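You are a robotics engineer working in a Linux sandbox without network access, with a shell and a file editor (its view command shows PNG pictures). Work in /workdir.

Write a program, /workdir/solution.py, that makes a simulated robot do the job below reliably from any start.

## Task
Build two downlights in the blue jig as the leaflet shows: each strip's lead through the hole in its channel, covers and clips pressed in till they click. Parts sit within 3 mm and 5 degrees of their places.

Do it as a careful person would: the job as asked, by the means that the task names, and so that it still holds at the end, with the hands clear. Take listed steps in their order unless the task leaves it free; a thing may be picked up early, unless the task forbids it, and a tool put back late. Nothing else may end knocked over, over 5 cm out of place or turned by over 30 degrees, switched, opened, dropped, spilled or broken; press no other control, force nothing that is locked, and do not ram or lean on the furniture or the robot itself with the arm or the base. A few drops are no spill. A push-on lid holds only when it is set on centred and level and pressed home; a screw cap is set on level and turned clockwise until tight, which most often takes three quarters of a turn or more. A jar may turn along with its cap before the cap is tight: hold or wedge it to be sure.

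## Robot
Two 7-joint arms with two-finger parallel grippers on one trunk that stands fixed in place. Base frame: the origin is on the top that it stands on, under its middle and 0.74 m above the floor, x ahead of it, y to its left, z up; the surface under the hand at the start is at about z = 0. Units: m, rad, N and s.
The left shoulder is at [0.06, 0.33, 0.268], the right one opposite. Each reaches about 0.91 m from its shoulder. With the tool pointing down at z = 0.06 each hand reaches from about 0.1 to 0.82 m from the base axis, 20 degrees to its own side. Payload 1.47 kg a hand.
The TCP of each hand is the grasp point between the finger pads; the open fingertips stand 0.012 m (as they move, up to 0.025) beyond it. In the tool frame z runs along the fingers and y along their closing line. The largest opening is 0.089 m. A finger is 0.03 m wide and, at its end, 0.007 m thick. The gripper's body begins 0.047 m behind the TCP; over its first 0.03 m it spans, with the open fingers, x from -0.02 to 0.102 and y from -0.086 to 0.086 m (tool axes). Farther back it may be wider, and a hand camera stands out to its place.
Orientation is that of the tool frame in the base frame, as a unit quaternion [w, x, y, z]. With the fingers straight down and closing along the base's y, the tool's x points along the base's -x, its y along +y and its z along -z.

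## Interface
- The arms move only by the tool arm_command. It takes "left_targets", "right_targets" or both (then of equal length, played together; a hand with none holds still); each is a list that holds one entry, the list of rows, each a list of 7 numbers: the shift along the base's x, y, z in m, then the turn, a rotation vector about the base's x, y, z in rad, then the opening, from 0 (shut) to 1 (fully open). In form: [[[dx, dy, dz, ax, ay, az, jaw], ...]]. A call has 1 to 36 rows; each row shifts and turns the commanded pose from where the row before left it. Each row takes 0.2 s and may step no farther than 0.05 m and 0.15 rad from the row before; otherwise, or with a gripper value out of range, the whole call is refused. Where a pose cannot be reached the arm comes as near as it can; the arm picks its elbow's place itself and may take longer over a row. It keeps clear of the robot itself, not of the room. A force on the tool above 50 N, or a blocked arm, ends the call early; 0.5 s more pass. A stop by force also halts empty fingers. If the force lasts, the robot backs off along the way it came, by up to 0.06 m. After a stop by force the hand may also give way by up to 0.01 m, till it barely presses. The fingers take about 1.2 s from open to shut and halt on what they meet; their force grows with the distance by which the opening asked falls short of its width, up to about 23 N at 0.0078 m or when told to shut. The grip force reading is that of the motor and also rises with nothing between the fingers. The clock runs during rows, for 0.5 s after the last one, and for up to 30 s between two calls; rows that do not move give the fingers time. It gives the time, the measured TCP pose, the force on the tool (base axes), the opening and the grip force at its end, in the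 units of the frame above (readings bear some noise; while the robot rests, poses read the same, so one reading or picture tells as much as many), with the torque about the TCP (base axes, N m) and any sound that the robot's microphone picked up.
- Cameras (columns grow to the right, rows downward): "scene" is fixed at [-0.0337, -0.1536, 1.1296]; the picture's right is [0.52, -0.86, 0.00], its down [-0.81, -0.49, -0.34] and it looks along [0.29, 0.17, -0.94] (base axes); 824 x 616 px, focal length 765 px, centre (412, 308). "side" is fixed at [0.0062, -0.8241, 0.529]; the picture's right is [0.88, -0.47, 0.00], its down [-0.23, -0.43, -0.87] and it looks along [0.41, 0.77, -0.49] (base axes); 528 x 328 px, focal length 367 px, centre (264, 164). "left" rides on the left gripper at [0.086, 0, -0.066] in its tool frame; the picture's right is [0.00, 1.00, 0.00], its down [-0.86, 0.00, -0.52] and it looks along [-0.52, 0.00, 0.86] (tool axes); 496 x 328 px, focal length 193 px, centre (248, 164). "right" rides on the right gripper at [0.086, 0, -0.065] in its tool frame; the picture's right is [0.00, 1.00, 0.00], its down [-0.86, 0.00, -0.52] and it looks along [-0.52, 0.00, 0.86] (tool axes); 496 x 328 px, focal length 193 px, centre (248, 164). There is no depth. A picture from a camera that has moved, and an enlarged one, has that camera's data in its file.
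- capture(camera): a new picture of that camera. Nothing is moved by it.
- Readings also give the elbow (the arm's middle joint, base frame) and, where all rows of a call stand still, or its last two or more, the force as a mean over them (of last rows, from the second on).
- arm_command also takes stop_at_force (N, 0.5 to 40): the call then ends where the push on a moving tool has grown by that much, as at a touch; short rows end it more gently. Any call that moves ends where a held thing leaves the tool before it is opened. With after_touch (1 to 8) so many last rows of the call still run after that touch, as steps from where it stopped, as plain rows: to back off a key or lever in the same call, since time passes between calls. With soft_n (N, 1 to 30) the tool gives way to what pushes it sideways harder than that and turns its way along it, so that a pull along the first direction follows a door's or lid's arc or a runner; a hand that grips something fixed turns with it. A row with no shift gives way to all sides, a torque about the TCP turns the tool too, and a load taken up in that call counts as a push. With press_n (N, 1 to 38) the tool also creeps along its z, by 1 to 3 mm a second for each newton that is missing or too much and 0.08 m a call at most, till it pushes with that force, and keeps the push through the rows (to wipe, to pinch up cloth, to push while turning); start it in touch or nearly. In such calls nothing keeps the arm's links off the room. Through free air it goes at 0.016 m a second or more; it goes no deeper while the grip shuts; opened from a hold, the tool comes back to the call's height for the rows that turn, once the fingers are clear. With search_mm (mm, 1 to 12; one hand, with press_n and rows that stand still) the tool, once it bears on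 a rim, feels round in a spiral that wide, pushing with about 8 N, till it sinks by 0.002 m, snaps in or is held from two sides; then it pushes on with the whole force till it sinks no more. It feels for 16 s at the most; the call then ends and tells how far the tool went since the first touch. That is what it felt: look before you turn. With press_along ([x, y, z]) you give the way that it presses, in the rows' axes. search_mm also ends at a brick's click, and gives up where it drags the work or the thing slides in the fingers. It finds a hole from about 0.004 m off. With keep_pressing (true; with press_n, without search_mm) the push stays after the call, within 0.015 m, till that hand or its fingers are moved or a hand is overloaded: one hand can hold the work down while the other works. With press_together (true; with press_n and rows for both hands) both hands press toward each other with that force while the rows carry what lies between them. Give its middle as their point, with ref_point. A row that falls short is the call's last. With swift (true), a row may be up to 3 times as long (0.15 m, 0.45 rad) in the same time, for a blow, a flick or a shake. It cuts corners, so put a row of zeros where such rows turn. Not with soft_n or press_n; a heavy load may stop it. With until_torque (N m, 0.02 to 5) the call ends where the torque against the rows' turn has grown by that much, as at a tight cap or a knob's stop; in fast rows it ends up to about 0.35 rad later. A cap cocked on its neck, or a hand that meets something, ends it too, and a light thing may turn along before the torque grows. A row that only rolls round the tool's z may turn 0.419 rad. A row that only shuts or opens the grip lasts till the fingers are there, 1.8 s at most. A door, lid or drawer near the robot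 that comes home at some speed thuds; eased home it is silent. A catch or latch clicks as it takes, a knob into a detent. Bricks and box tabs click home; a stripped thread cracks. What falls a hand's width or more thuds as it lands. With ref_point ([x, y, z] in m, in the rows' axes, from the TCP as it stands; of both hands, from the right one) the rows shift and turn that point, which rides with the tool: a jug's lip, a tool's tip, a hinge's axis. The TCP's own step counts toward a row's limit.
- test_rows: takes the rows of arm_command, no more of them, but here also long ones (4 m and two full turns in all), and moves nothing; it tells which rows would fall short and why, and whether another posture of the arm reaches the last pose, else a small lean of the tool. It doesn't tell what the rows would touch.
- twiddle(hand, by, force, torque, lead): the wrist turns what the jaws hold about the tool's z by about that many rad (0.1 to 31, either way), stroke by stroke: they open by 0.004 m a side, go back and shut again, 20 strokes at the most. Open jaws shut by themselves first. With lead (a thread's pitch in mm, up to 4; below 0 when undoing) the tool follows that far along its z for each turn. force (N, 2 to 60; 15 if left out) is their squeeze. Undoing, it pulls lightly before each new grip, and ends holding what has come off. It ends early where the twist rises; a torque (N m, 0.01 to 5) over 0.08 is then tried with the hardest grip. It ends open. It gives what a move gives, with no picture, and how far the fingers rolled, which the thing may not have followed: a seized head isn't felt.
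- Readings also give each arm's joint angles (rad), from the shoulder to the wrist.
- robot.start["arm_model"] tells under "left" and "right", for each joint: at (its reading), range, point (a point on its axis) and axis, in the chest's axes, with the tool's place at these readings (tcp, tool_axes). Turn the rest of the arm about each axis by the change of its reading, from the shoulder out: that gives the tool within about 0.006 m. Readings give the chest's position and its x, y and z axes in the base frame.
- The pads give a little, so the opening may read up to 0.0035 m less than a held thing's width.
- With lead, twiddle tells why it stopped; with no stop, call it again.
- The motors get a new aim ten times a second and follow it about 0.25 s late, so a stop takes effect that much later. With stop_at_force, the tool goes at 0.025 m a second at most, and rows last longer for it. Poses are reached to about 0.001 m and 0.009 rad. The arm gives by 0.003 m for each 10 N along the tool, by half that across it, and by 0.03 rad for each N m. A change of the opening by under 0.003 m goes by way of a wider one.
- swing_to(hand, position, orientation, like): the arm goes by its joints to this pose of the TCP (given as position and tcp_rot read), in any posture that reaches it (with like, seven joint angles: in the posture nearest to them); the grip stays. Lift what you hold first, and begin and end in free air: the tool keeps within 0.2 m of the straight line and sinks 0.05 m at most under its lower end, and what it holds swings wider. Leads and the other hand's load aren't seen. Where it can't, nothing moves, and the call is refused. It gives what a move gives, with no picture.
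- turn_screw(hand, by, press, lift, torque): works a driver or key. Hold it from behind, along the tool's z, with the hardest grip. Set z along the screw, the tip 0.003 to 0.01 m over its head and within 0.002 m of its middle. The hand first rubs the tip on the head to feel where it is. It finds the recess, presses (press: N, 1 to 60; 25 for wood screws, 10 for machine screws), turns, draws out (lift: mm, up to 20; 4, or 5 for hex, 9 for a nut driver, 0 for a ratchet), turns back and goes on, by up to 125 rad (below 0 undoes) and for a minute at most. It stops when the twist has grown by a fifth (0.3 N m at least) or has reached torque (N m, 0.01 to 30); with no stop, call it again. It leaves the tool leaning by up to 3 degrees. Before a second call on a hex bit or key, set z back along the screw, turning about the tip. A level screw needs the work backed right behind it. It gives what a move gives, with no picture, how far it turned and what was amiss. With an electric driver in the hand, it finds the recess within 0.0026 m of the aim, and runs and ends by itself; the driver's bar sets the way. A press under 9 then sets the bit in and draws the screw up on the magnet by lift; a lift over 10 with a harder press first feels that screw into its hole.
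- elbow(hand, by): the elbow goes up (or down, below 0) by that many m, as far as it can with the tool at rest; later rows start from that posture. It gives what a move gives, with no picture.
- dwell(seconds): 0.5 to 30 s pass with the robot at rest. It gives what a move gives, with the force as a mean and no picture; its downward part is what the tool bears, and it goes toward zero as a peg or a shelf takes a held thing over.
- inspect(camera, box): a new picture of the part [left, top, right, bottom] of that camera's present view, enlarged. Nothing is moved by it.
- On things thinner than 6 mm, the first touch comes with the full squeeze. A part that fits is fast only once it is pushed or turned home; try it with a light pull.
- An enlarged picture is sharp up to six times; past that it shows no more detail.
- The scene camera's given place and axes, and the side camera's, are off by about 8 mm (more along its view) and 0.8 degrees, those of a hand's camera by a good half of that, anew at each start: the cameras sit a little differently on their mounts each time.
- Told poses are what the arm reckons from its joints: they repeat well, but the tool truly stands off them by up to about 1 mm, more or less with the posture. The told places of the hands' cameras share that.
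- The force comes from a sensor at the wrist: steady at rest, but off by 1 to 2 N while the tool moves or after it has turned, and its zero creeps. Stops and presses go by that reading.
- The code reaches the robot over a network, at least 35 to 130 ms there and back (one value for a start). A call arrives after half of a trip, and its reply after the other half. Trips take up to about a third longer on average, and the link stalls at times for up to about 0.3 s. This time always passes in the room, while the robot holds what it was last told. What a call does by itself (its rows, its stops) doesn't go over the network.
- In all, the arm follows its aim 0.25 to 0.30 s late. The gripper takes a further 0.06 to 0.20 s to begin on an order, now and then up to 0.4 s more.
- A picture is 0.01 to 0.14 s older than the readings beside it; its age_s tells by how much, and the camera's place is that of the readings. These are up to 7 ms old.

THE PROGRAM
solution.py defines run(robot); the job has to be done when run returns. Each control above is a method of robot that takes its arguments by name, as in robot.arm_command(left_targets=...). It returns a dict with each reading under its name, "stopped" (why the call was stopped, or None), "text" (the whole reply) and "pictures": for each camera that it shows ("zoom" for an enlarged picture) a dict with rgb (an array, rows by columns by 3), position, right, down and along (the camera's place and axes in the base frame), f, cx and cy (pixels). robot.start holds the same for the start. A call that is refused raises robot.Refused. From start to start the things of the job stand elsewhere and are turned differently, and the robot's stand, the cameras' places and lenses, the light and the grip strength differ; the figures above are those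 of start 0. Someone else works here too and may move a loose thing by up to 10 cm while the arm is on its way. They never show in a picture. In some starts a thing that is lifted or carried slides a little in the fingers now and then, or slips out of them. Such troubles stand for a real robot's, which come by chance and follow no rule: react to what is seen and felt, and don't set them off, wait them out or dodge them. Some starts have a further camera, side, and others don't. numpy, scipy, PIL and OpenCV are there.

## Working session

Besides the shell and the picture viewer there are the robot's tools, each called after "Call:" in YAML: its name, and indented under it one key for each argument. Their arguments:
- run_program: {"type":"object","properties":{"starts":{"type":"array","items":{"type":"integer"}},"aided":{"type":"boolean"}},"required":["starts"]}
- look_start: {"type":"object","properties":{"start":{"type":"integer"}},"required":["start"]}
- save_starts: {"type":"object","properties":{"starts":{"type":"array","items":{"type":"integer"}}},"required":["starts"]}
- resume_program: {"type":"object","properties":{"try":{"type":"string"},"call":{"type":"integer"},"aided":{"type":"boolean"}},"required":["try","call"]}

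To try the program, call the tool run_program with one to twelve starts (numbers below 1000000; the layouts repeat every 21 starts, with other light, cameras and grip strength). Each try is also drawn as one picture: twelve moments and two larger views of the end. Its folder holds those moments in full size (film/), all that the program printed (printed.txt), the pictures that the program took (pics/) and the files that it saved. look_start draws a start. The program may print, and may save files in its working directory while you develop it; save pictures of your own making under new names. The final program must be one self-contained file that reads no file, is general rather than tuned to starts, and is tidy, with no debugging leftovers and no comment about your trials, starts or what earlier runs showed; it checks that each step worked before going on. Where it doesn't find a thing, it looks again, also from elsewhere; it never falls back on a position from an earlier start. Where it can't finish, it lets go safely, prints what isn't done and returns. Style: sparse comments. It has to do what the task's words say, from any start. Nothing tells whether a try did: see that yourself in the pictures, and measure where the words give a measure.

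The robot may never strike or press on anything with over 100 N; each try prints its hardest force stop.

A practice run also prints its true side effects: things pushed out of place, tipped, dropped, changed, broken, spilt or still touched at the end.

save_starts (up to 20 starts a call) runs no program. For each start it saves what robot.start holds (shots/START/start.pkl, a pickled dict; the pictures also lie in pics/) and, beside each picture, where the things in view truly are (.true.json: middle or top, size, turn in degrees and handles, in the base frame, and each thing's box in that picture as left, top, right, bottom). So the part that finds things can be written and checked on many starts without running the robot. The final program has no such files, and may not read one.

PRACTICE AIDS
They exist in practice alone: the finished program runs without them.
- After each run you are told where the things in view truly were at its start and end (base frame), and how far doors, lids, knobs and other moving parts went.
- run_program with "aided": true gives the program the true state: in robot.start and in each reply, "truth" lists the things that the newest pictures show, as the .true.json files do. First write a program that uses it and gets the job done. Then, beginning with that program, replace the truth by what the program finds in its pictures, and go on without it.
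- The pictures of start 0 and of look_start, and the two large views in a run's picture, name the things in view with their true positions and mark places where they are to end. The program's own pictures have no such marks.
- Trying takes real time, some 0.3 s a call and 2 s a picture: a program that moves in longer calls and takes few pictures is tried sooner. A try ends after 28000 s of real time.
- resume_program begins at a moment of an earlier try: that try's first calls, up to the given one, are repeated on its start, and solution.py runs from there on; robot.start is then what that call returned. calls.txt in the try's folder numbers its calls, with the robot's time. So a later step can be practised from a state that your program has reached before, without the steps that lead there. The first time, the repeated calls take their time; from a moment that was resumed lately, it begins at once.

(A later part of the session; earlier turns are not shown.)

```bash
cd /workdir && cat src/c_*.py src/d_*.py
```

```text
# ---------------------------------------------------------------- pictures and outline fitting

class Picture:
    """One picture with its camera's pose, and the gripper's solids that stand in its way."""

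    def __init__(self, shot, correction, screen):
        self.rgb = np.ascontiguousarray(shot["rgb"], np.uint8)
        self.f, self.middle = shot["f"], np.array([shot["cx"], shot["cy"]]) - 0.5
        self.size = np.array(self.rgb.shape[1::-1])
        self.told, self.correction = camera_pose(shot), correction
        self.T = self.told @ correction
        self.screen = screen

    @property
    def eye(self):
        return self.T[:3, 3]

    def local(self, points):
        return (points - self.eye) @ self.T[:3, :3]

    def project(self, points):
        c = self.local(points)
        return c[..., :2] * (self.f / np.maximum(c[..., 2:], 0.005)) + self.middle

    def frames(self, uv, border=2):
        return ((uv >= border) & (uv < self.size - 1 - border)).all(-1)

    def shows(self, points):
        points = np.reshape(points, (-1, 3))
        return self.frames(self.project(points)) & ~self.screen.hide(self.eye, points)

    def rays(self, uv):
        d = (np.asarray(uv) - self.middle) / self.f @ self.T[:3, :2].T + self.T[:3, 2]
        return d / np.linalg.norm(d, axis=-1, keepdims=True)

    def ground(self, uv, height=0.0):
        rays = self.rays(uv)
        return self.eye + rays * (height - self.eye[2]) / np.minimum(rays[..., 2:], -0.01)

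    def around(self, points, border):
        """The part of the picture round some points, smoothed."""
        uv = self.project(points)
        low = np.clip(uv.min(0) - border, 0, self.size - 8).astype(int)
        high = np.clip(uv.max(0) + border, low + 8, self.size).astype(int)
        part = copy.copy(self)
        part.rgb = cv2.GaussianBlur(self.rgb[low[1]:high[1], low[0]:high[0]].astype(np.float32), (0, 0), 0.7)
        part.middle, part.size = self.middle - low, high - low
        return part


def camera_pose(shot):
    u, _, v = np.linalg.svd(np.array([shot["right"], shot["down"], shot["along"]]).T)
    return pose(shot["position"], u @ v)


def sample(image, uv):
    uv = np.asarray(uv, np.float32)
    return cv2.remap(image, uv[..., 0], uv[..., 1], cv2.INTER_LINEAR, borderMode=cv2.BORDER_REPLICATE)


def outline_points(shape, T, picture, screen):
    """Visible points along a shape's outlines; their outward normals in the picture, outline and vote."""
    ends, owner = [], []
    for index, (corners, _, sides) in enumerate(shape.outlines):
        world = apply(T, corners)
        if (sides @ (unit(picture.eye - world[0]) @ T[:3, :3]) < 0.03).any():
            continue
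        hull = cv2.convexHull(picture.project(world).astype(np.float32), returnPoints=False).ravel().tolist()
        ends.append(world[[hull, hull[1:] + hull[:1]]])
        owner += [index] * len(hull)
    if not ends:
        return np.empty((0, 3)), np.empty((0, 2)), np.empty(0, int), np.empty(0)
    a, b = np.concatenate(ends, 1)
    run = picture.project(b) - picture.project(a)
    length = np.linalg.norm(run, axis=1) + 1e-9
    count = np.minimum(length / 6 + 0.65, 40).astype(int)
    edge = np.repeat(np.arange(len(a)), count)
    share = (np.arange(len(edge)) - (np.cumsum(count) - count)[edge] + 0.5) / count[edge]
    points = a[edge] + share[:, None] * (b - a)[edge]
    keep = picture.frames(picture.project(points), 3)
    keep[keep] = ~Boxes.join([screen, shape.core.at(T)]).hide(picture.eye, points[keep])
    edge = edge[keep]
    votes = np.maximum(count[edge], 5) ** -0.5
    return points[keep], (run[:, ::-1] * [1, -1] / length[:, None])[edge], np.array(owner)[edge], votes


def nearest_edges(image, uv, normals, colours, reach):
    """Offset along each normal to the best edge within reach pixels, and that edge's contrast."""
    step = 0.5 if reach < 6 else 1.0
    lag = int(1 / step)
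    count = int(reach / step) + 1 + lag
    offsets = np.arange(-count, count + 1) * step
    line = uv[:, None] + offsets[:, None] * normals[:, None]
    aside = 1.2 * normals[:, None, ::-1] * [1, -1]
    profile = (sample(image, line + aside) + sample(image, line - aside)) / 2
    drop = profile[:, :-2 * lag] - profile[:, 2 * lag:]
    contrast = (drop @ colours[:, :, None])[..., 0]
    any_colour = ~colours.any(1)
    contrast[any_colour] = np.abs(drop[any_colour] @ BRIGHT) + 2 * np.abs(drop[any_colour] @ RED)
    offsets = offsets[lag + 1:-lag - 1]
    before, here, after = contrast[:, :-2], contrast[:, 1:-1], contrast[:, 2:]
    peaks = np.maximum(here, 0) * ((here >= before) & (here > after))
    best = np.arange(len(uv)), np.argmax(peaks * np.exp(-0.7 * (offsets / reach) ** 2), 1)
    shift = 0.5 * (before - after)[best] / np.minimum((before - 2 * here + after)[best], -1e-3)
    return offsets[best[1]] + step * np.clip(shift, -1, 1), peaks[best]


class Fit:
    """A fitted pose; support is the share of the visible outline that lies on an edge."""

    def __init__(self, T, firmness, points):
        def share(chosen, least):
            return sum(hit * vote for hit, vote, _ in chosen) / sum((vote for _, vote, _ in chosen), 1e-9) * min(
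                len(chosen) / least, 1)

        self.T, self.firmness, self.count, self.support = T, firmness, len(points), share(points, 25)
        self.belief = min(self.support + 0.2, (self.support + 2 * share([p for p in points if p[2]], 10)) / 3)


def spread(shift, angle):
    """Standard deviations of a pose along and about three axes, from millimetres and degrees."""
    return np.concatenate([np.ones(3) * shift * MM, np.ones(3) * angle * DEG])


LOOSE = spread(20, 20)
STANDING = spread((20, 20, 0.02), (0.02, 0.02, 20))


def fit_pose(shape, guess, pictures, doubt=LOOSE, reach=0.005, others=Boxes.of(), slack=0.0, axes=np.eye(3)):
    """Moves a guessed pose till the shape's outlines lie on the pictures' edges."""
    colours = np.array([colour for _, colour, _ in shape.outlines], np.float32)
    views = []
    corners = apply(guess, shape.corners)
    for picture in pictures:
        if picture.frames(picture.project(corners)).any():
            scale = picture.f / max(picture.local(guess[:3, 3])[2], 0.03)
            screen = Boxes.join([picture.screen, others]).before(picture.eye, guess[:3, 3], shape.radius + reach)
            views.append((picture.around(corners, 12 + 2.5 * reach * scale), screen, scale))
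    T, glare = guess.copy(), 0.2
    stiffness = np.append(1 / doubt, 1 / 0.15) ** 2
    judged = []
    for shrink in (1, 0.7, 0.45, 0.25, 0.12, 0, 0):
        off = np.array([T[:3, 3] - guess[:3, 3], rotvec(T[:3, :3] @ guess[:3, :3].T)]) @ axes
        H, g = np.diag(stiffness), -stiffness * np.append(off, glare - 0.2)
        judged = []
        for picture, screen, scale in views:
            points, normals, owner, votes = outline_points(shape, T, picture, screen)
            if not len(points):
                continue
            pixels = max(reach * shrink * scale, 2.5 + slack * scale)
            miss, contrast = nearest_edges(picture.rgb, picture.project(points), normals, colours[owner], pixels)
            c = picture.local(points)
            across = np.column_stack([normals, -(normals * c[:, :2]).sum(1) / c[:, 2]]) * (picture.f / c[:, 2:])
            across = across @ picture.T[:3, :3].T @ axes
            J = np.column_stack([across, cross((points - T[:3, 3]) @ axes, across), colours[owner].sum(1)])
            miss = miss - glare * J[:, 6]
            trust = np.clip((contrast - 2) / 10, 0, 1)
            step = np.zeros(7)
            for _ in range(3):
                weight = trust / (1 + ((miss - J @ step) / (0.3 * pixels)) ** 2) ** 2
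                own = (J.T * weight) @ J
                step = np.linalg.solve(own + np.diag(stiffness + 0.05 * np.diag(own)), (J.T * weight) @ miss)
            H += own
            g += (J.T * weight) @ miss
            hits = (contrast > 5) & (np.abs(miss) < 1 + slack * scale)
            judged += zip(hits.tolist(), votes.tolist(), (owner < shape.main).tolist())
        step = np.linalg.solve(H, g)
        T, glare = pose(T[:3, 3] + axes @ step[:3], rot(axes @ step[3:6]) @ T[:3, :3]), glare + step[6]
    return Fit(T, H[:6, :6], judged)


class Plan:
    """A grid over the bench, on which pictures are laid out as seen from straight above."""

    def __init__(self, low, high, cell):
        self.low, self.cell = np.array(low[:2], float), cell
        self.size = tuple(np.maximum(np.ceil((np.array(high[:2]) - self.low) / cell), 1).astype(int).tolist())

    def view(self, picture, height=0.0, image=None):
        steps = np.array([EX * self.cell, EY * self.cell, [*self.low, height] - picture.eye])
        lens = np.array([[picture.f, 0, picture.middle[0]], [0, picture.f, picture.middle[1]], [0, 0, 1]])
        return cv2.warpPerspective(picture.rgb if image is None else image, lens @ (steps @ picture.T[:3, :3]).T,
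                                   self.size, flags=cv2.INTER_LINEAR | cv2.WARP_INVERSE_MAP)

    def place(self, cells):
        return self.low + np.asarray(cells) * self.cell

    def cells(self, points):
        return (np.asarray(points)[..., :2] - self.low) / self.cell

    def rectangle(self, contour):
        """Middle, length, width and direction of the least rectangle round a contour."""
        middle, (a, b), angle = cv2.minAreaRect(contour)
        if a < b:
            a, b, angle = b, a, angle + 90
        return self.place(middle), a * self.cell, b * self.cell, angle * DEG


def tidy_mask(mask, close=0, drop=0):
    mask = mask.astype(np.uint8)
    for operation, size in ((cv2.MORPH_CLOSE, close), (cv2.MORPH_OPEN, drop)):
        if size:
            mask = cv2.morphologyEx(mask, operation, cv2.getStructuringElement(cv2.MORPH_ELLIPSE, (size, size)))
    return mask


def blobs(mask):
    return sorted(cv2.findContours(mask, cv2.RETR_EXTERNAL, cv2.CHAIN_APPROX_SIMPLE)[0], key=cv2.contourArea)[::-1]


# ---------------------------------------------------------------- finding things

def spot_jig(picture):
    """The jig's rough pose from the pattern of its yellow guides, and how well that pattern matched."""
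    plan = Plan((0, -0.5), (0.7, 0.6), 0.002)
    r, g, b = cv2.split(cv2.blur(plan.view(picture, 0.037), (3, 3)).astype(np.float32))
    yellow = np.clip((np.minimum(r, g) - b) / (g + 20) * 4 - 1, 0, 1)
    blue = cv2.blur(((b > 1.05 * g) & (b > 1.3 * r)).astype(np.float32), (60, 90)) > 0.3
    guides = np.array([corners.mean(0) for corners, _, _ in JIG.outlines])
    padded, best = np.pad(cv2.GaussianBlur(yellow, (0, 0), 1.5), 70), (None, 0.0)
    for yaw in np.arange(-45, 46) * DEG:
        spots = np.round(apply(turn(EZ, yaw), guides)[:, :2] / plan.cell).astype(int) + 70
        match = sum(padded[v:v + plan.size[1], u:u + plan.size[0]] for u, v in spots) * blue / len(spots)
        _, score, _, cell = cv2.minMaxLoc(match)
        if score > best[1]:
            best = flat(*plan.place(cell), 0, yaw), score
    return best


def solve_mount(pictures, fits):
    """A camera's true place on its mount, and the jig's pose, from the jig as seen from several sides."""
    seen = [inv(picture.T) @ fit.T for picture, fit in zip(pictures, fits)]
    weights = [np.linalg.cholesky(fit.firmness / fit.count).T for fit in fits]

    def unpack(x):
        return pose(x[:3], rot(x[3:6])), flat(*x[6:8], 0, x[8])

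    def misses(x):
        mount, jig = unpack(x)
        errors = [inv(picture.told @ mount @ view) @ jig for picture, view in zip(pictures, seen)]
        return np.ravel([w @ [*e[:3, 3], *rotvec(e[:3, :3])] for w, e in zip(weights, errors)]
                        + [0.1 * x[:6] / spread(6, 0.5)])

    x = np.array([0, 0, 0, 0, 0, 0, *fits[0].T[:2, 3], yaw_of(fits[0].T)])
    for _ in range(4):
        J = np.column_stack([(misses(x + d) - misses(x)) / 1e-5 for d in np.eye(9) * 1e-5])
        x -= np.linalg.lstsq(J, misses(x), rcond=None)[0]
    return unpack(x)


def channels(rgb):
    return cv2.split(cv2.blur(rgb, (3, 3)).astype(np.float32))


def is_mat(r, g, b):
    return (g > 1.15 * r + 1) & (g > 1.06 * b + 1)


def is_red(r, g, b):
    return (r > 1.75 * g + 5) & (r > 1.7 * b + 5)


def mat_corners(picture):
    """The least and greatest x and y at which a picture shows the bench's mat."""
    plan = Plan((-0.3, -1), (1.1, 1.1), 0.004)
    mat = tidy_mask(plan.view(picture, 0, is_mat(*channels(picture.rgb)).astype(np.uint8)), drop=7)
    cells = [blob[:, 0] for blob in blobs(mat) if cv2.contourArea(blob) > 300]
    return [plan.place(end(np.vstack(cells), 0)) for end in (np.min, np.max)] if cells else []


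def solids(things):
    return Boxes.join(thing.boxes for thing in things)


def best_views(shape, T, pictures, count=4):
    corners = apply(T, shape.corners)
    worth = [p.shows(corners).mean() ** 2 * p.f / norm(p.eye - T[:3, 3]) ** 2 for p in pictures]
    return [pictures[i] for i in np.argsort(worth)[::-1][:count] if worth[i] > 0]


def find_furniture(pictures, low, high):
    """The leaflet, rack, clip holder and cartons, by the colour of the places where no picture shows mat."""
    plan = Plan(low, high, 0.002)
    votes = 0
    for picture in pictures:
        r, g, b = channels(picture.rgb)
        mat = is_mat(r, g, b)
        level = np.median(g[mat]) if mat.any() else 120
        brown = (r > 1.2 * g) & (r < 1.8 * g) & (g > 1.25 * b)
        masks = mat, (np.maximum(r, b) < 0.6 * level) & ~brown, brown, np.minimum(r, b) > 1.1 * level, b > 1.3 * r
        votes = votes + np.array([plan.view(picture, 0, mask.astype(np.uint8)) for mask in masks])
    colour = np.where(votes[0] > 0, 0, votes.argmax(0))
    dark, brown, white = ([plan.rectangle(c) for c in blobs(tidy_mask(colour == i, 5, 17))] for i in (1, 2, 3))
    found = []
    for shape, patches, size in ((RACK, dark, (0.194, 0.122)), (HOLDER, brown, (0.18, 0.046))):
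        fits = [fit_pose(shape, T, best_views(shape, T, pictures), STANDING, 0.012)
                for middle, *sides, angle in patches if norm(np.subtract(sides, size)) < 0.04
                for T in [flat(*middle, 0, angle % math.pi - 90 * DEG)]]
        found += [Thing(shape, fit.T) for fit in sorted(fits, key=lambda fit: fit.support)[-1:]]
    for middle, length, width, angle in white[:1]:
        if length > 0.35:
            found.append(Thing(LEAFLET, flat(*middle, 0, angle % math.pi - 90 * DEG) @ pose(-EX * width / 2)))
    for patch in blobs(tidy_mask((colour == 2) | (colour == 3), 5, 31)):
        middle, length, width, angle = plan.rectangle(patch)
        u, v, across, down = cv2.boundingRect(patch)
        if (colour[v:v + down, u:u + across] == 2).mean() > 0.15:
            x, y = length / 2 / MM, width / 2 / MM
            found.append(Thing(Shape("carton", Boxes.of((-x, x, -y, y, 0, 85))), flat(*middle, 0, angle)))
    return found


def bright_bars(picture):
    """Oblong bright patches and holes, as they fall on the bench: middle, length, width, direction."""
    white = cv2.GaussianBlur(cv2.min(picture.rgb[..., 0], picture.rgb[..., 2]), (0, 0), 0.6)
    mat = is_mat(*channels(picture.rgb))
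    level = np.median(white[mat]) if mat.any() else 90
    for factor, bridge in ((1.5, 0), (1.75, 0), (1.25, 0), (2.05, 0), (1.15, 9), (1.5, 9)):
        mask = tidy_mask(white > factor * level, bridge)
        for contour in cv2.findContours(mask, cv2.RETR_LIST, cv2.CHAIN_APPROX_SIMPLE)[0]:
            if max(cv2.boundingRect(contour)[2:]) < 50:
                continue
            hull = (picture.ground(cv2.convexHull(contour)[:, 0])[:, :2] / MM).astype(np.float32)
            middle, length, width, angle = Plan((0, 0), (0, 0), MM).rectangle(hull)
            if 0.105 < length < 0.19 and cv2.contourArea(hull) * MM ** 2 > 0.85 * length * (width - 2 * MM):
                yield middle, length, width, angle


def resting(shape, T, others):
    """The nearest pose in which a part rests flat on the bench or on a plate, or None if there is none near."""
    up = max((T[:3, :3] @ up for up in shape.rests), key=lambda up: up[2])
    T = pose(T[:3, 3], aligning(up, EZ) @ T[:3, :3])
    plates = others.near(T[:3, 3] * [1, 1, 0], MM)
    tops = [top for top in (plates.centre + plates.reach())[:, 2] if top < 0.02]
    drop = shape.boxes.at(T).lowest() - max(tops, default=0)
    return raised(T, -drop) if up[2] > math.cos(25 * DEG) and abs(drop) < 0.008 else None


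def settle(shape, guess, pictures, others, reach=0.005, slack=0.0):
    """Fits a part, and holds it to a resting pose unless a free one fits clearly better."""
    free = fit_pose(shape, guess, pictures, LOOSE, reach, others, slack)
    if free.support < 0.3:
        return free
    free = fit_pose(shape, free.T, pictures, LOOSE, 0.002, others, slack)
    rest = resting(shape, free.T, others)
    if rest is None:
        return free
    level = fit_pose(shape, rest, pictures, STANDING, min(reach, 0.004), others, slack)
    body = shape.boxes.at(free.T)
    propped = body.gap(others) < 1.5 * MM and body.lowest() > shape.boxes.at(rest).lowest() - 1.5 * MM
    return level if level.support > free.support - (0.05 if propped else 0.2) else free


# What a bar may be: shape, length and range of width in mm, range of height in mm, poses relative to the bar.
BARS = (
    (HOUSING, 122, (22, 35), (38, 75), [pose((0, s * 0.026, -0.048)) for s in SIDES]),
    (HOUSING, 141, (98, 112), (38, 75), [pose(EZ * -0.048)]),
    (REFLECTOR, 119, (22, 36), (5, 70), [pose()]),
    (COVER, 127, (33, 46), (0, 70), [pose()]),
    (STRIP, 112, (11, 19), (15, 85), [pose()]),
    (STRIP, 112, (0, 19), (-5, 70), [turn(EX, s * a * DEG) for s in SIDES for a in (50, 80)]))


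def find_parts(pictures, known, inside):
    """Housings, strips, reflectors and covers that the pictures show, other than the known things."""
    bars = [(norm(bar[0] - picture.eye[:2]), picture, *bar) for picture in pictures for bar in bright_bars(picture)]
    bars.sort(key=lambda bar: bar[0])
    things, doubtful = list(known), []

    def lacking(shape):
        return sum(thing.shape is shape for thing in things) < PARTS[shape]

    def admit(new):
        if (lacking(new.shape) and new.boxes.lowest() > -0.006 and new.boxes.gap(solids(things)) > -0.006
                and not any(thing.holds(new.position) for thing in things)):
            things.append(new)

    for shape, size, widths, heights, ways in BARS:
        tried = []
        for _, picture, middle, length, width, angle in bars:
            scale = size * MM / length
            place = picture.eye + scale * ([*middle, 0] - picture.eye)
            repeats = [seen_in for seen_in, spot in tried if norm(spot - place) < 0.015]
            if not (widths[0] <= width * scale / MM < widths[1] and heights[0] < place[2] / MM < heights[1]
                    and lacking(shape) and inside(place) and picture not in repeats and len(repeats) < 3
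                    and not any(thing.holds(place) for thing in things)):
                continue
            tried.append((picture, place))
            views, others = best_views(shape, flat(*place, angle) @ ways[0], pictures), solids(things)
            fits = [settle(shape, flat(*place, angle) @ way, views, others, slack=0.3 * MM) for way in ways]
            fit = max(fits, key=lambda fit: fit.belief - 0.2 * (tilt_of(fit.T) > 90 * DEG))
            DEBUG(shape.name, place, fit, shape.boxes.at(fit.T).gap(others))
            if fit.belief > 0.82:
                admit(Thing(shape, fit.T, fit.belief))
            elif fit.belief > 0.55:
                doubtful.append(Thing(shape, fit.T, fit.belief))
    for thing in sorted(doubtful, key=lambda thing: -thing.belief):
        admit(thing)
    return things[len(known):]


def red_spots(pictures):
    """Places where the lines of sight to red patches of a clip's size meet, the best attested first."""
    lines = []
    for index, picture in enumerate(pictures):
        _, _, stats, middles = cv2.connectedComponentsWithStats(tidy_mask(is_red(*channels(picture.rgb)), drop=3))
        for area, middle in zip(stats[1:, 4], middles[1:]):
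            size = area * (picture.local(picture.ground(middle))[2] / picture.f / MM) ** 2
            if 30 < size < 900:
                lines.append((index, picture.eye, picture.ground(middle) - picture.eye, size))
    spots = []
    while lines:
        view, eye, ray, size = (np.array(column) for column in zip(*lines))
        heights = np.arange(0, 81)[:, None, None] * MM
        points = eye + ray * (1 - heights / eye[:, 2:])
        spacing = np.linalg.norm(points[:, :, None] - points[:, None], axis=3)
        votes = (np.exp(-(spacing / 0.004) ** 2) * (view[:, None] != view)) @ size * np.sqrt(size)
        level, line = np.unravel_index(votes.argmax(), votes.shape)
        if votes[level, line] < 100:
            break
        close = spacing[level, line] < 0.008
        spots.append(np.average(points[level, close], 0, size[close] ** 2))
        lines = [entry for entry, used in zip(lines, close) if not used]
    return spots


CLIP_TAB = np.array(list(itertools.product((-1.2, 1.2), (-8.5, 0, 8.5), (6, 11, 16)))) * MM
CLIP_STEEL = np.array([*itertools.product((-2.5, 2.5), (-8, 0, 8), (-5, 0)),
                       *itertools.product((0,), (-4.5, 0, 4.5), (-9, -12.5, -16))]) * MM
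CLIP_TURNS = np.array([rot(EZ * yaw * DEG) @ rot(EY * pitch * DEG) @ rot(EZ * roll * DEG)
                       for pitch in range(0, 151, 15) for roll in range(0, 180, 15)
                       for yaw in np.arange(0, 360, 10 / max(math.sin(pitch * DEG), 0.01))])


def clip_likeness(poses, pictures, others):
    """For each pose of a clip, how well red and steel colours lie where its tab and blade would."""
    points = np.vstack([CLIP_TAB, CLIP_STEEL]) @ poses[:, :3, :3].transpose(0, 2, 1) + poses[:, None, :3, 3]
    is_tab = np.arange(points.shape[1]) < len(CLIP_TAB)
    middle, total = points.mean((0, 1)), 0
    for picture in pictures:
        part = picture.around(points[::7].reshape(-1, 3), 8)
        r, g, b = cv2.split(part.rgb + 8)
        red = np.clip((r / g - 1.45) * 3, 0, 1)
        steel = np.clip(1.7 - 9 * np.maximum(np.abs(np.log(r / g) - 0.06), np.abs(np.log(b / g) + 0.03)), 0, 1)
        uv = part.project(points)
        screen = Boxes.join([picture.screen, others]).before(picture.eye, middle, 0.03)
        ground = part.ground(np.indices(red.shape)[::-1, ::4, ::4].reshape(2, -1).T, middle[2])
        hidden = screen.hide(picture.eye, ground).reshape(red[::4, ::4].shape).astype(np.float32)
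        match = np.where(is_tab, sample(red + 0.2 * steel, uv), sample(steel + 0.3 * red, uv))
        total = total + (match + (0.5 - match) * sample(hidden, uv / 4)).mean(1)
    buried = (points[..., 2] < -0.002) | (others.near(middle, 0.03).grown(-MM).distances(points.reshape(-1, 3))
                                          == 0).any(0).reshape(points.shape[:2])
    return total / len(pictures) - buried.mean(1)


def fit_clip(spot, pictures, others, slack=0.0):
    """The best fit of a clip whose red tab lies at a spot; its belief also counts the colours."""
    views = best_views(CLIP, pose(spot), pictures, 5)
    if not views:
        return None
    poses = np.tile(pose(), (len(CLIP_TURNS), 1, 1))
    poses[:, :3, :3], poses[:, :3, 3] = CLIP_TURNS, spot - CLIP_TURNS @ CLIP_TAB.mean(0)
    guesses = []
    for T in poses[np.argsort(-clip_likeness(poses, views, others))[:80]]:
        if all(min(apart(T, G)[1], apart(T, G @ HALF_TURN)[1]) > 28 * DEG for G in guesses):
            guesses.append(T)
    fits = [settle(CLIP, T, views, others, 0.003, slack) for T in guesses[:4]]
    for fit in fits:
        fit.belief = (fit.support + 2 * clip_likeness(fit.T[None], views, others)[0]) / 3
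    return max(fits, key=lambda fit: fit.belief)


def find_clips(pictures, known, inside):
    things = list(known)
    for spot in red_spots(pictures):
        if sum(thing.shape is CLIP for thing in things) == PARTS[CLIP]:
            break
        taken = any(thing.shape is CLIP and thing.holds(spot, 0.002) for thing in things)
        if inside(spot) and not taken and solids(things).grown(-MM).distances(spot[None]).min() > 0:
            fit = fit_clip(spot, pictures, solids(things), 0.3 * MM)
            DEBUG("clip", spot, fit, 0)
            if fit and fit.belief > 0.55:
                things.append(Thing(CLIP, fit.T, fit.belief))
    return things[len(known):]
```

```bash
cd /workdir && cat src/e_*.py src/f_*.py
```

```text
# ---------------------------------------------------------------- moving an arm

class Setback(Exception):
    """A step failed; a new look and a new attempt may mend it."""


class Space:
    """The room that one arm has, with its hand and load, among solids and the other arm's links."""

    def __init__(self, chain, hand, solid, balls):
        self.chain, self.hand, self.solid, self.balls = chain, hand, solid, balls
        self.apart_from_foot = np.linalg.norm(solid.centre[:, :2] - chain.shoulder[:2], axis=1) > 0.01

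    def slack(self, q, travelling=True):
        """By how much a posture is clearer than it must be, in several respects."""
        T, centres, radii = self.chain.body(q)
        hand = self.hand.at(T)
        links, own = self.solid.distances(centres) - radii, hand.distances(centres[:11]) - radii[:11]
        between = np.linalg.norm(centres[9:, None] - centres[:3], axis=2) - radii[9:, None] - radii[:3]
        across = np.linalg.norm(centres[:, None] - self.balls[0], axis=2) - radii[:, None] - self.balls[1]
        gaps = [links[self.apart_from_foot, 3:].min() - 0.02, links[:, 7:].min() - 0.008, own.min() - 0.005,
                between.min(), across.min() - 0.02, (hand.distances(self.balls[0]) - self.balls[1]).min() - 0.015]
        if travelling:
            gaps += [hand.gap(self.solid, 0.04) - 0.022, hand.lowest() - 0.075]
        return np.array(gaps)

    def follows(self, q, start, end):
        """The posture after a straight move of the tool, or None if the links cannot follow it."""
        for share in np.linspace(0, 1, 2 + int(apart(start, end)[0] / 0.04))[1:]:
            before, q = q, self.chain.solve(pose(start[:3, 3] + share * (end - start)[:3, 3], end[:3, :3]), q)
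            if q is None or np.abs(q - before).max() > 0.6 or self.slack(q, False).min() < 0:
                return None
        return q

    def posture(self, hover, goal=None):
        """A clear posture at hover from which the tool can go straight to goal."""
        for q in self.chain.postures(hover):
            if self.slack(q, False).min() > 0 and (goal is None or self.follows(q, hover, goal) is not None):
                return q
        return None

    def swings(self, a, b):
        """Whether the joints can go straight from one posture to another; a tight end must be left steadily."""
        slack_a, slack_b = self.slack(a) - 0.003, self.slack(b) - 0.003
        length = np.abs(b - a) @ [0.45, 0.45, 0.3, 0.35, 0.2, 0.25, 0.1]
        shares = np.linspace(0, 1, 3 + int(length / 0.025))[1:-1]
        for share in np.concatenate([shares[i::4] for i in (2, 0, 1, 3)]):
            need = np.minimum(slack_a + 0.05 * share * length, slack_b + 0.05 * (1 - share) * length)
            if (self.slack(a + share * (b - a)) < np.minimum(need, 0)).any():
                return False
        return True

    def detours(self, a, b, random):
        for height, aside, q in itertools.product((0.05, 0.13), (0 * EX, EX, EY, -EY, -EX), (a, b)):
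            yield self.chain.solve(pose(height * EZ + 0.07 * aside) @ self.chain.forward(q)[0], q)
        for i in range(90):
            q = a + random.random() * (b - a)
            upright = np.array([q[0] + q[2], -0.2, 0, 1.9, 0, 1.4, q[6]])
            q = q + random.random() * (upright - q) + random.normal(0, 0.05 + 0.006 * i, 7)
            yield np.clip(q, self.chain.low, self.chain.high)

    def route(self, a, b, random, direct=True):
        """Postures that lead from a to b by straight swings."""
        if direct and self.swings(a, b):
            return [b]
        trees = [[a]], [[b]]
        for q in self.detours(a, b, random):
            if q is None or self.slack(q).min() < 0:
                continue
            joined = []
            for tree in trees:
                nearest = sorted(tree, key=lambda path: 2 * len(path) + np.abs(path[-1] - q).sum())[:4]
                path = next((path + [q] for path in nearest if self.swings(path[-1], q)), None)
                if path:
                    tree.append(path)
                    joined.append(path)
            if len(joined) == 2:
                return joined[0][1:] + joined[1][-2::-1]
        return None


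class Arm:
    """One arm with its gripper and camera; load is the held thing, in the tool's frame."""

    def __init__(self, cell, name):
        start = cell.robot.start
        self.cell, self.robot, self.name = cell, cell.robot, name
        self.chain = Chain(start, name)
        self.side = np.sign(self.chain.shoulder[1])
        self.lens = Picture(start["pictures"][name], pose(), Boxes.of())
        self.mount, self.correction = inv(self.pose) @ self.lens.told, pose()
        self.jaw, self.load, self.width = self.opening, None, 0.0
        self.rest, self.hover, self.strain = self.q, None, np.zeros(3)

    @property
    def pose(self):
        return pose(self.cell.state[self.name + "_position"], from_quaternion(self.cell.state[self.name + "_tcp_rot"]))

    @property
    def q(self):
        return np.array(self.cell.state[self.name + "_joint angles"])

    @property
    def opening(self):
        return max(self.cell.state[self.name + "_gripper_width"], 0)

    @property
    def other(self):
        return next(arm for arm in self.cell.arms if arm is not self)

    def hand(self):
        return Boxes.join([hand_boxes(self.opening)] + ([self.load.boxes] if self.load else []))

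    def space(self, hand, other_q=None, solid=None):
        T, *balls = self.other.chain.body(self.other.rest if other_q is None else other_q)
        return Space(self.chain, hand, Boxes.join([solid or self.cell.solid(), self.other.hand().at(T)]), balls)

    def call(self, control, **arguments):
        """Makes a call, listens for clicks and notices a lost load; returns why the call was stopped, if it was."""
        cell = self.cell
        cell.state = control(**arguments)
        stopped = cell.state["stopped"] or ""
        cell.clicked |= any(sound in str(cell.state.get("heard")) for sound in ("snap", "click"))
        if self.load and ("held thing" in stopped or self.opening < max(self.width - 0.005, 0.4 * self.width)):
            cell.to_check.append(self.pose[:3, 3])
            lost, self.load = self.load, None
            raise Setback(f"the {lost.shape.name} slipped out of its grip")
        return stopped

    def rows(self, rows, **options):
        rows = [[*map(float, row), min(self.jaw / FULL_OPENING, 1.0)] for row in rows]
        return self.call(self.robot.arm_command, **{self.name + "_targets": [rows]}, **options)

    def grip(self, opening):
        if opening != self.jaw:
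            self.jaw = float(opening)
            self.rows(np.zeros((1, 6)))

    def glide(self, goal, step=0.02, still=2, **options):
        """A straight move; the rows at its end let the arm come to rest."""
        start, self.strain = pose(self.strain) @ self.pose, np.zeros(3)
        way = np.concatenate([goal[:3, 3] - start[:3, 3], rotvec(goal[:3, :3] @ start[:3, :3].T)])
        count = min(1 + int(max(norm(way[:3]) / step, norm(way[3:]) / 0.1)), 36 - still)
        stopped = self.rows([way / count] * count + [np.zeros(6)] * still, **options)
        if not stopped and apart(goal, self.pose)[0] > 0.002:
            self.strain = (goal - self.pose)[:3, 3]
        return stopped

    def swing(self, q, goal=None):
        """Goes to a posture along a clear route; goal is the exact pose that the posture stands for."""
        self.hover, self.strain = None, np.zeros(3)
        for direct in (True, False, False):
            route = self.space(self.hand(), self.other.q).route(self.q, q, self.cell.random, direct)
            if route is None:
                continue
            try:
                for posture in [stage for a, b in zip([self.q] + route, route) for stage in self.chain.stages(a, b)]:
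                    T = goal if posture is q and goal is not None else self.chain.forward(posture)[0]
                    stopped = self.call(self.robot.swing_to, hand=self.name, position=T[:3, 3].tolist(),
                                        orientation=to_quaternion(T[:3, :3]), like=posture.tolist())
                    if stopped:
                        raise Setback(stopped)
                self.call(self.robot.dwell, seconds=0.5)
                self.hover = self.pose
                return
            except self.robot.Refused:
                continue
        raise Setback(f"the {self.name} arm found no way")

    def park(self):
        if np.abs(self.q - self.rest).max() > 0.15:
            self.swing(self.rest)

    def shot(self, box):
        return self.robot.inspect(camera=self.name, box=[float(v) for v in box])["pictures"]["zoom"]

    def picture(self, shot):
        """The camera's place is reckoned from the tool's, so that the two always agree."""
        shot = dict(shot, position=apply(self.pose, self.mount[:3, 3]))
        return Picture(shot, self.correction, Boxes.join(hand_boxes(a.opening).at(a.pose) for a in self.cell.arms))

    def close_up(self, points, border=0.008):
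        """A picture enlarged round some points."""
        self.lens.T = self.pose @ self.mount @ self.correction
        size = self.lens.size
        uv = np.clip(self.lens.project((points[:, None] + block(*[-border, border] * 3)).reshape(-1, 3)), 0, size)
        half = size / 2 * np.clip((np.ptp(uv, axis=0) / size).max(), 1 / 5, 1)
        middle = np.clip((uv.min(0) + uv.max(0)) / 2, half, size - half)
        return self.picture(self.shot([*(middle - half), *(middle + half)]))

    def panorama(self):
        """The whole view at twice the resolution, joined from its four quarters."""
        w, h = self.lens.size / 2
        tiles = [[self.shot([u, v, u + w, v + h]) for u in (0, w)] for v in (0, h)]
        rgb = np.vstack([np.hstack([tile["rgb"] for tile in row]) for row in tiles])
        return self.picture(dict(tiles[0][0], rgb=rgb))


# ---------------------------------------------------------------- the work cell and what is known of it

def aimed(eye, target, heading):
    """A camera at eye that looks at target, with the top of its picture toward heading."""
    level = rot(EZ * heading) @ np.array([-EY, -EX, -EZ]).T
    return pose(eye, aligning(-EZ, unit(target - eye)) @ level)


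class Cell:
    """The robot, the bench and the things on it. Walls stand at the bench's left and far edges."""

    def __init__(self, robot):
        self.robot, self.state = robot, robot.start
        self.random = np.random.default_rng(0)
        self.arms = [Arm(self, name) for name in HANDS]
        feet = [ARM_FOOT.at(pose(arm.chain.shoulder * [1, 1, 0])) for arm in self.arms]
        self.stand = Thing(Shape("stand", Boxes.join([STAND, *feet])), pose())
        links = np.vstack([arm.chain.body(arm.q)[1][:, :2] for arm in self.arms])
        self.low, self.high = links.min(0) - 0.06, links.max(0) + 0.06
        self.things, self.fitted, self.unseen, self.jig = [self.stand], [], [], None
        self.failures, self.to_check, self.clicked = [], [], False

    def solid(self, *without):
        x, y = self.high / MM + 10
        room = Boxes.of((-2000, 2000, -2000, 2000, -500, 0), (x, x + 500, -2000, 2000, 0, 2000),
                        (-2000, 2000, y, y + 500, 0, 2000), *self.unseen)
        return Boxes.join([room.at(pose(EZ * -1e-4)), self.others(*without)])

    def others(self, *without):
        return solids(thing for thing in self.things if thing not in without)

    def loose(self, shape=None):
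        return [t for t in self.things if t.shape in PARTS and t not in self.fitted and shape in (None, t.shape)]

    def missing(self):
        return [shape for shape, count in PARTS.items() if sum(t.shape is shape for t in self.things) < count]

    def shunned(self, arm, T):
        """An added cost for grasps like those that have failed."""
        return sum(1.5 + (arm is culprit) for culprit, failed in self.failures
                   if np.less(apart(T, failed), (0.012, 10 * DEG)).all())

    def inside(self, point):
        return (point[:2] > self.low).all() and (point[:2] < self.high).all()

    def widen(self, picture, doubt):
        for corner in mat_corners(picture):
            self.low, self.high = np.minimum(self.low, corner + doubt), np.maximum(self.high, corner - doubt)

    def choose_rests(self):
        for arm in self.arms:
            space = arm.space(hand_boxes(FULL_OPENING))
            postures = [np.array([arm.side * bearing * DEG * arm.chain.axes[0, 2], -0.6, 0, 2.2, 0, 1.54, 0])
                        for bearing in (45, 35, 25, 15, 5)]
            arm.rest = max(postures, key=lambda q: min(*space.slack(q), 0.004))

    def go_to_view(self, arms, cameras):
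        """Brings one of the arms' cameras to the first of some poses that it can take, and returns that arm."""
        hand = hand_boxes(FULL_OPENING)
        spaces = {arm: arm.space(hand) for arm in arms}
        failures = 0
        for camera, arm in itertools.product(cameras, arms):
            T = camera @ inv(arm.mount)
            q = spaces[arm].posture(T) if hand.at(T).gap(spaces[arm].solid, 0.03) > 0.025 else None
            if q is None or q[3] > 2.85:
                continue
            try:
                arm.other.park()
                arm.swing(q, T)
                arm.grip(FULL_OPENING)
                return arm
            except Setback:
                failures += 1
                if failures == 2:
                    break
        return None

    def overview(self, x, y, height=0.38, aside=(0, 0)):
        """A wide picture of a place from above, or from as near to that as an arm can come; in a list."""
        target = np.array([x, y, 0])
        arms = sorted(self.arms, key=lambda arm: abs(norm(target - arm.chain.shoulder * [1, 1, 0]) - 0.3))
        bearing = math.atan2(y - arms[0].chain.shoulder[1], x - arms[0].chain.shoulder[0])
        shifts = [np.zeros(3)] + [rot(EZ * (bearing + a * DEG)) @ EX * far
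                                  for far in (0.06, 0.12, 0.2) for a in (0, 50, -50, 100, -100, 180)]
        cameras = [aimed(target + [*aside, height] + shift, target, heading)
                   for shift in shifts for heading in (bearing / 2, bearing + 1.2, bearing - 1.2)]
        arm = self.go_to_view(arms, cameras)
        return [arm.panorama()] if arm else []

    def tour(self, aside=(0, 0)):
        """Pictures of the whole bench."""
        pictures = []
        for far, left in ((0, 2), (0, 3), (0, 4), (1, 4), (1, 3), (1, 2), (1, 1), (1, 0), (0, 0), (0, 1)):
            y = np.linspace(self.low[1] + 0.17, self.high[1] - 0.17, 5)[left]
            for picture in self.overview(self.high[0] - 0.26 if far else 0.2, y, aside=aside):
                self.widen(picture, 0.012)
                self.choose_rests()
                pictures.append(picture)
        return pictures

    def calibrate(self, arm):
        """Finds how a hand's camera sits on its mount, by looking at the jig from several sides."""
        pictures, fits = [], []
        for bearing, lean, distance, aside, ahead in (
                (60, 31, 0.24, 0, 0), (0, 10, 0.26, 0.13, 0), (0, 10, 0.26, -0.13, 0), (-60, 31, 0.36, 0, 0.08),
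                (-125, 31, 0.22, 0, 0.03), (-150, 20, 0.33, 0, 0.04), (-90, 25, 0.27, 0, 0.03), (25, 25, 0.3, 0, 0.03),
                (-40, 20, 0.25, 0, 0.02)):
            frame = flat(*self.jig.position, bearing * DEG * arm.side)
            target = apply(frame, [ahead, aside * arm.side, 0.03])
            away = frame[:3, :3] @ rot(EY * lean * DEG) @ EZ
            cameras = [aimed(target + away * (distance + more), target, yaw_of(frame)) for more in (0, 0.04)]
            if len(pictures) < 6 and self.go_to_view([arm], cameras):
                pictures.append(arm.close_up(apply(self.jig.T, ring(-70, 70, -115, 115, 36) * MM)))
        for reach, least in ((0.014, 0.5), (0.006, 0.6), (0.002, 0.7)):
            fits = [(picture, fit_pose(JIG, self.jig.T, [picture], reach=reach)) for picture in pictures]
            fits = [(picture, fit) for picture, fit in fits if fit.support > least]
            if fits:
                arm.correction, self.jig.T = solve_mount(*zip(*fits))
            for picture in pictures:
                picture.T = picture.told @ arm.correction
        if len(fits) < 3:
            raise Setback(f"the {arm.name} camera could not be calibrated on the jig")

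    def explore(self):
        """Learns the bench, the jig, the cameras' mounts and all things. Till then the hands keep high."""
        for shot in self.robot.start["pictures"].values():
            if shot["along"][2] < -0.7:
                self.widen(Picture(shot, pose(), Boxes.of()), 0.03)
        far, low_things = self.high[0] / MM, (-200, 2000, -2000, 2000, 0, 80)
        self.unseen = [low_things, (far - 130, 2000, -2000, 2000, 0, 260), (far - 200, 2000, -2000, 2000, 0, 170)]
        self.choose_rests()
        pictures = self.tour()
        jig, match = max((spot_jig(picture) for picture in pictures), key=lambda spot: spot[1], default=(None, 0))
        if match < 0.4:
            raise Setback("the jig was not found")
        self.jig = Thing(JIG, jig)
        self.things = [self.stand, self.jig] + find_furniture(pictures, self.low, self.high)
        if any(thing.shape is LEAFLET for thing in self.things):
            self.unseen = [low_things]
        for arm in self.arms[::-1]:
            own = [picture for picture in pictures if picture.correction is arm.correction]
            self.calibrate(arm)
            for picture in own:
                picture.T = picture.told @ arm.correction
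        self.things = [self.stand, self.jig] + find_furniture(pictures, self.low, self.high)
        self.unseen.remove(low_things)
        self.update(pictures, [])

    def update(self, pictures, stale):
        """Forgets the stale things and finds in the pictures whatever is then lacking."""
        self.things = [thing for thing in self.things if thing not in stale]
        DEBUG("update", self, pictures)
        self.things += find_parts(pictures, self.things, self.inside)
        self.things += find_clips(pictures, self.things, self.inside)

    def look_round(self, point, radius=0.16):
        """Finds the loose parts near a point anew."""
        start = self.random.random() * math.pi
        pictures = [picture for a in start + np.arange(3) * 120 * DEG
                    for picture in self.overview(*point[:2], 0.3, (0.09 * math.cos(a), 0.09 * math.sin(a)))]
        self.update(pictures, [thing for thing in self.loose() if norm((thing.position - point)[:2]) < radius
                               and sum(picture.shows(thing.boxes.corners()).mean() for picture in pictures) > 1.5])

    def look_everywhere(self):
        pictures = self.tour(self.random.uniform(-0.06, 0.06, 2))
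        for new in find_furniture(pictures, self.low, self.high):
            if new.shape in (RACK, HOLDER):
                self.things = [thing for thing in self.things if thing.shape is not new.shape] + [new]
        self.update(pictures, self.loose())
```

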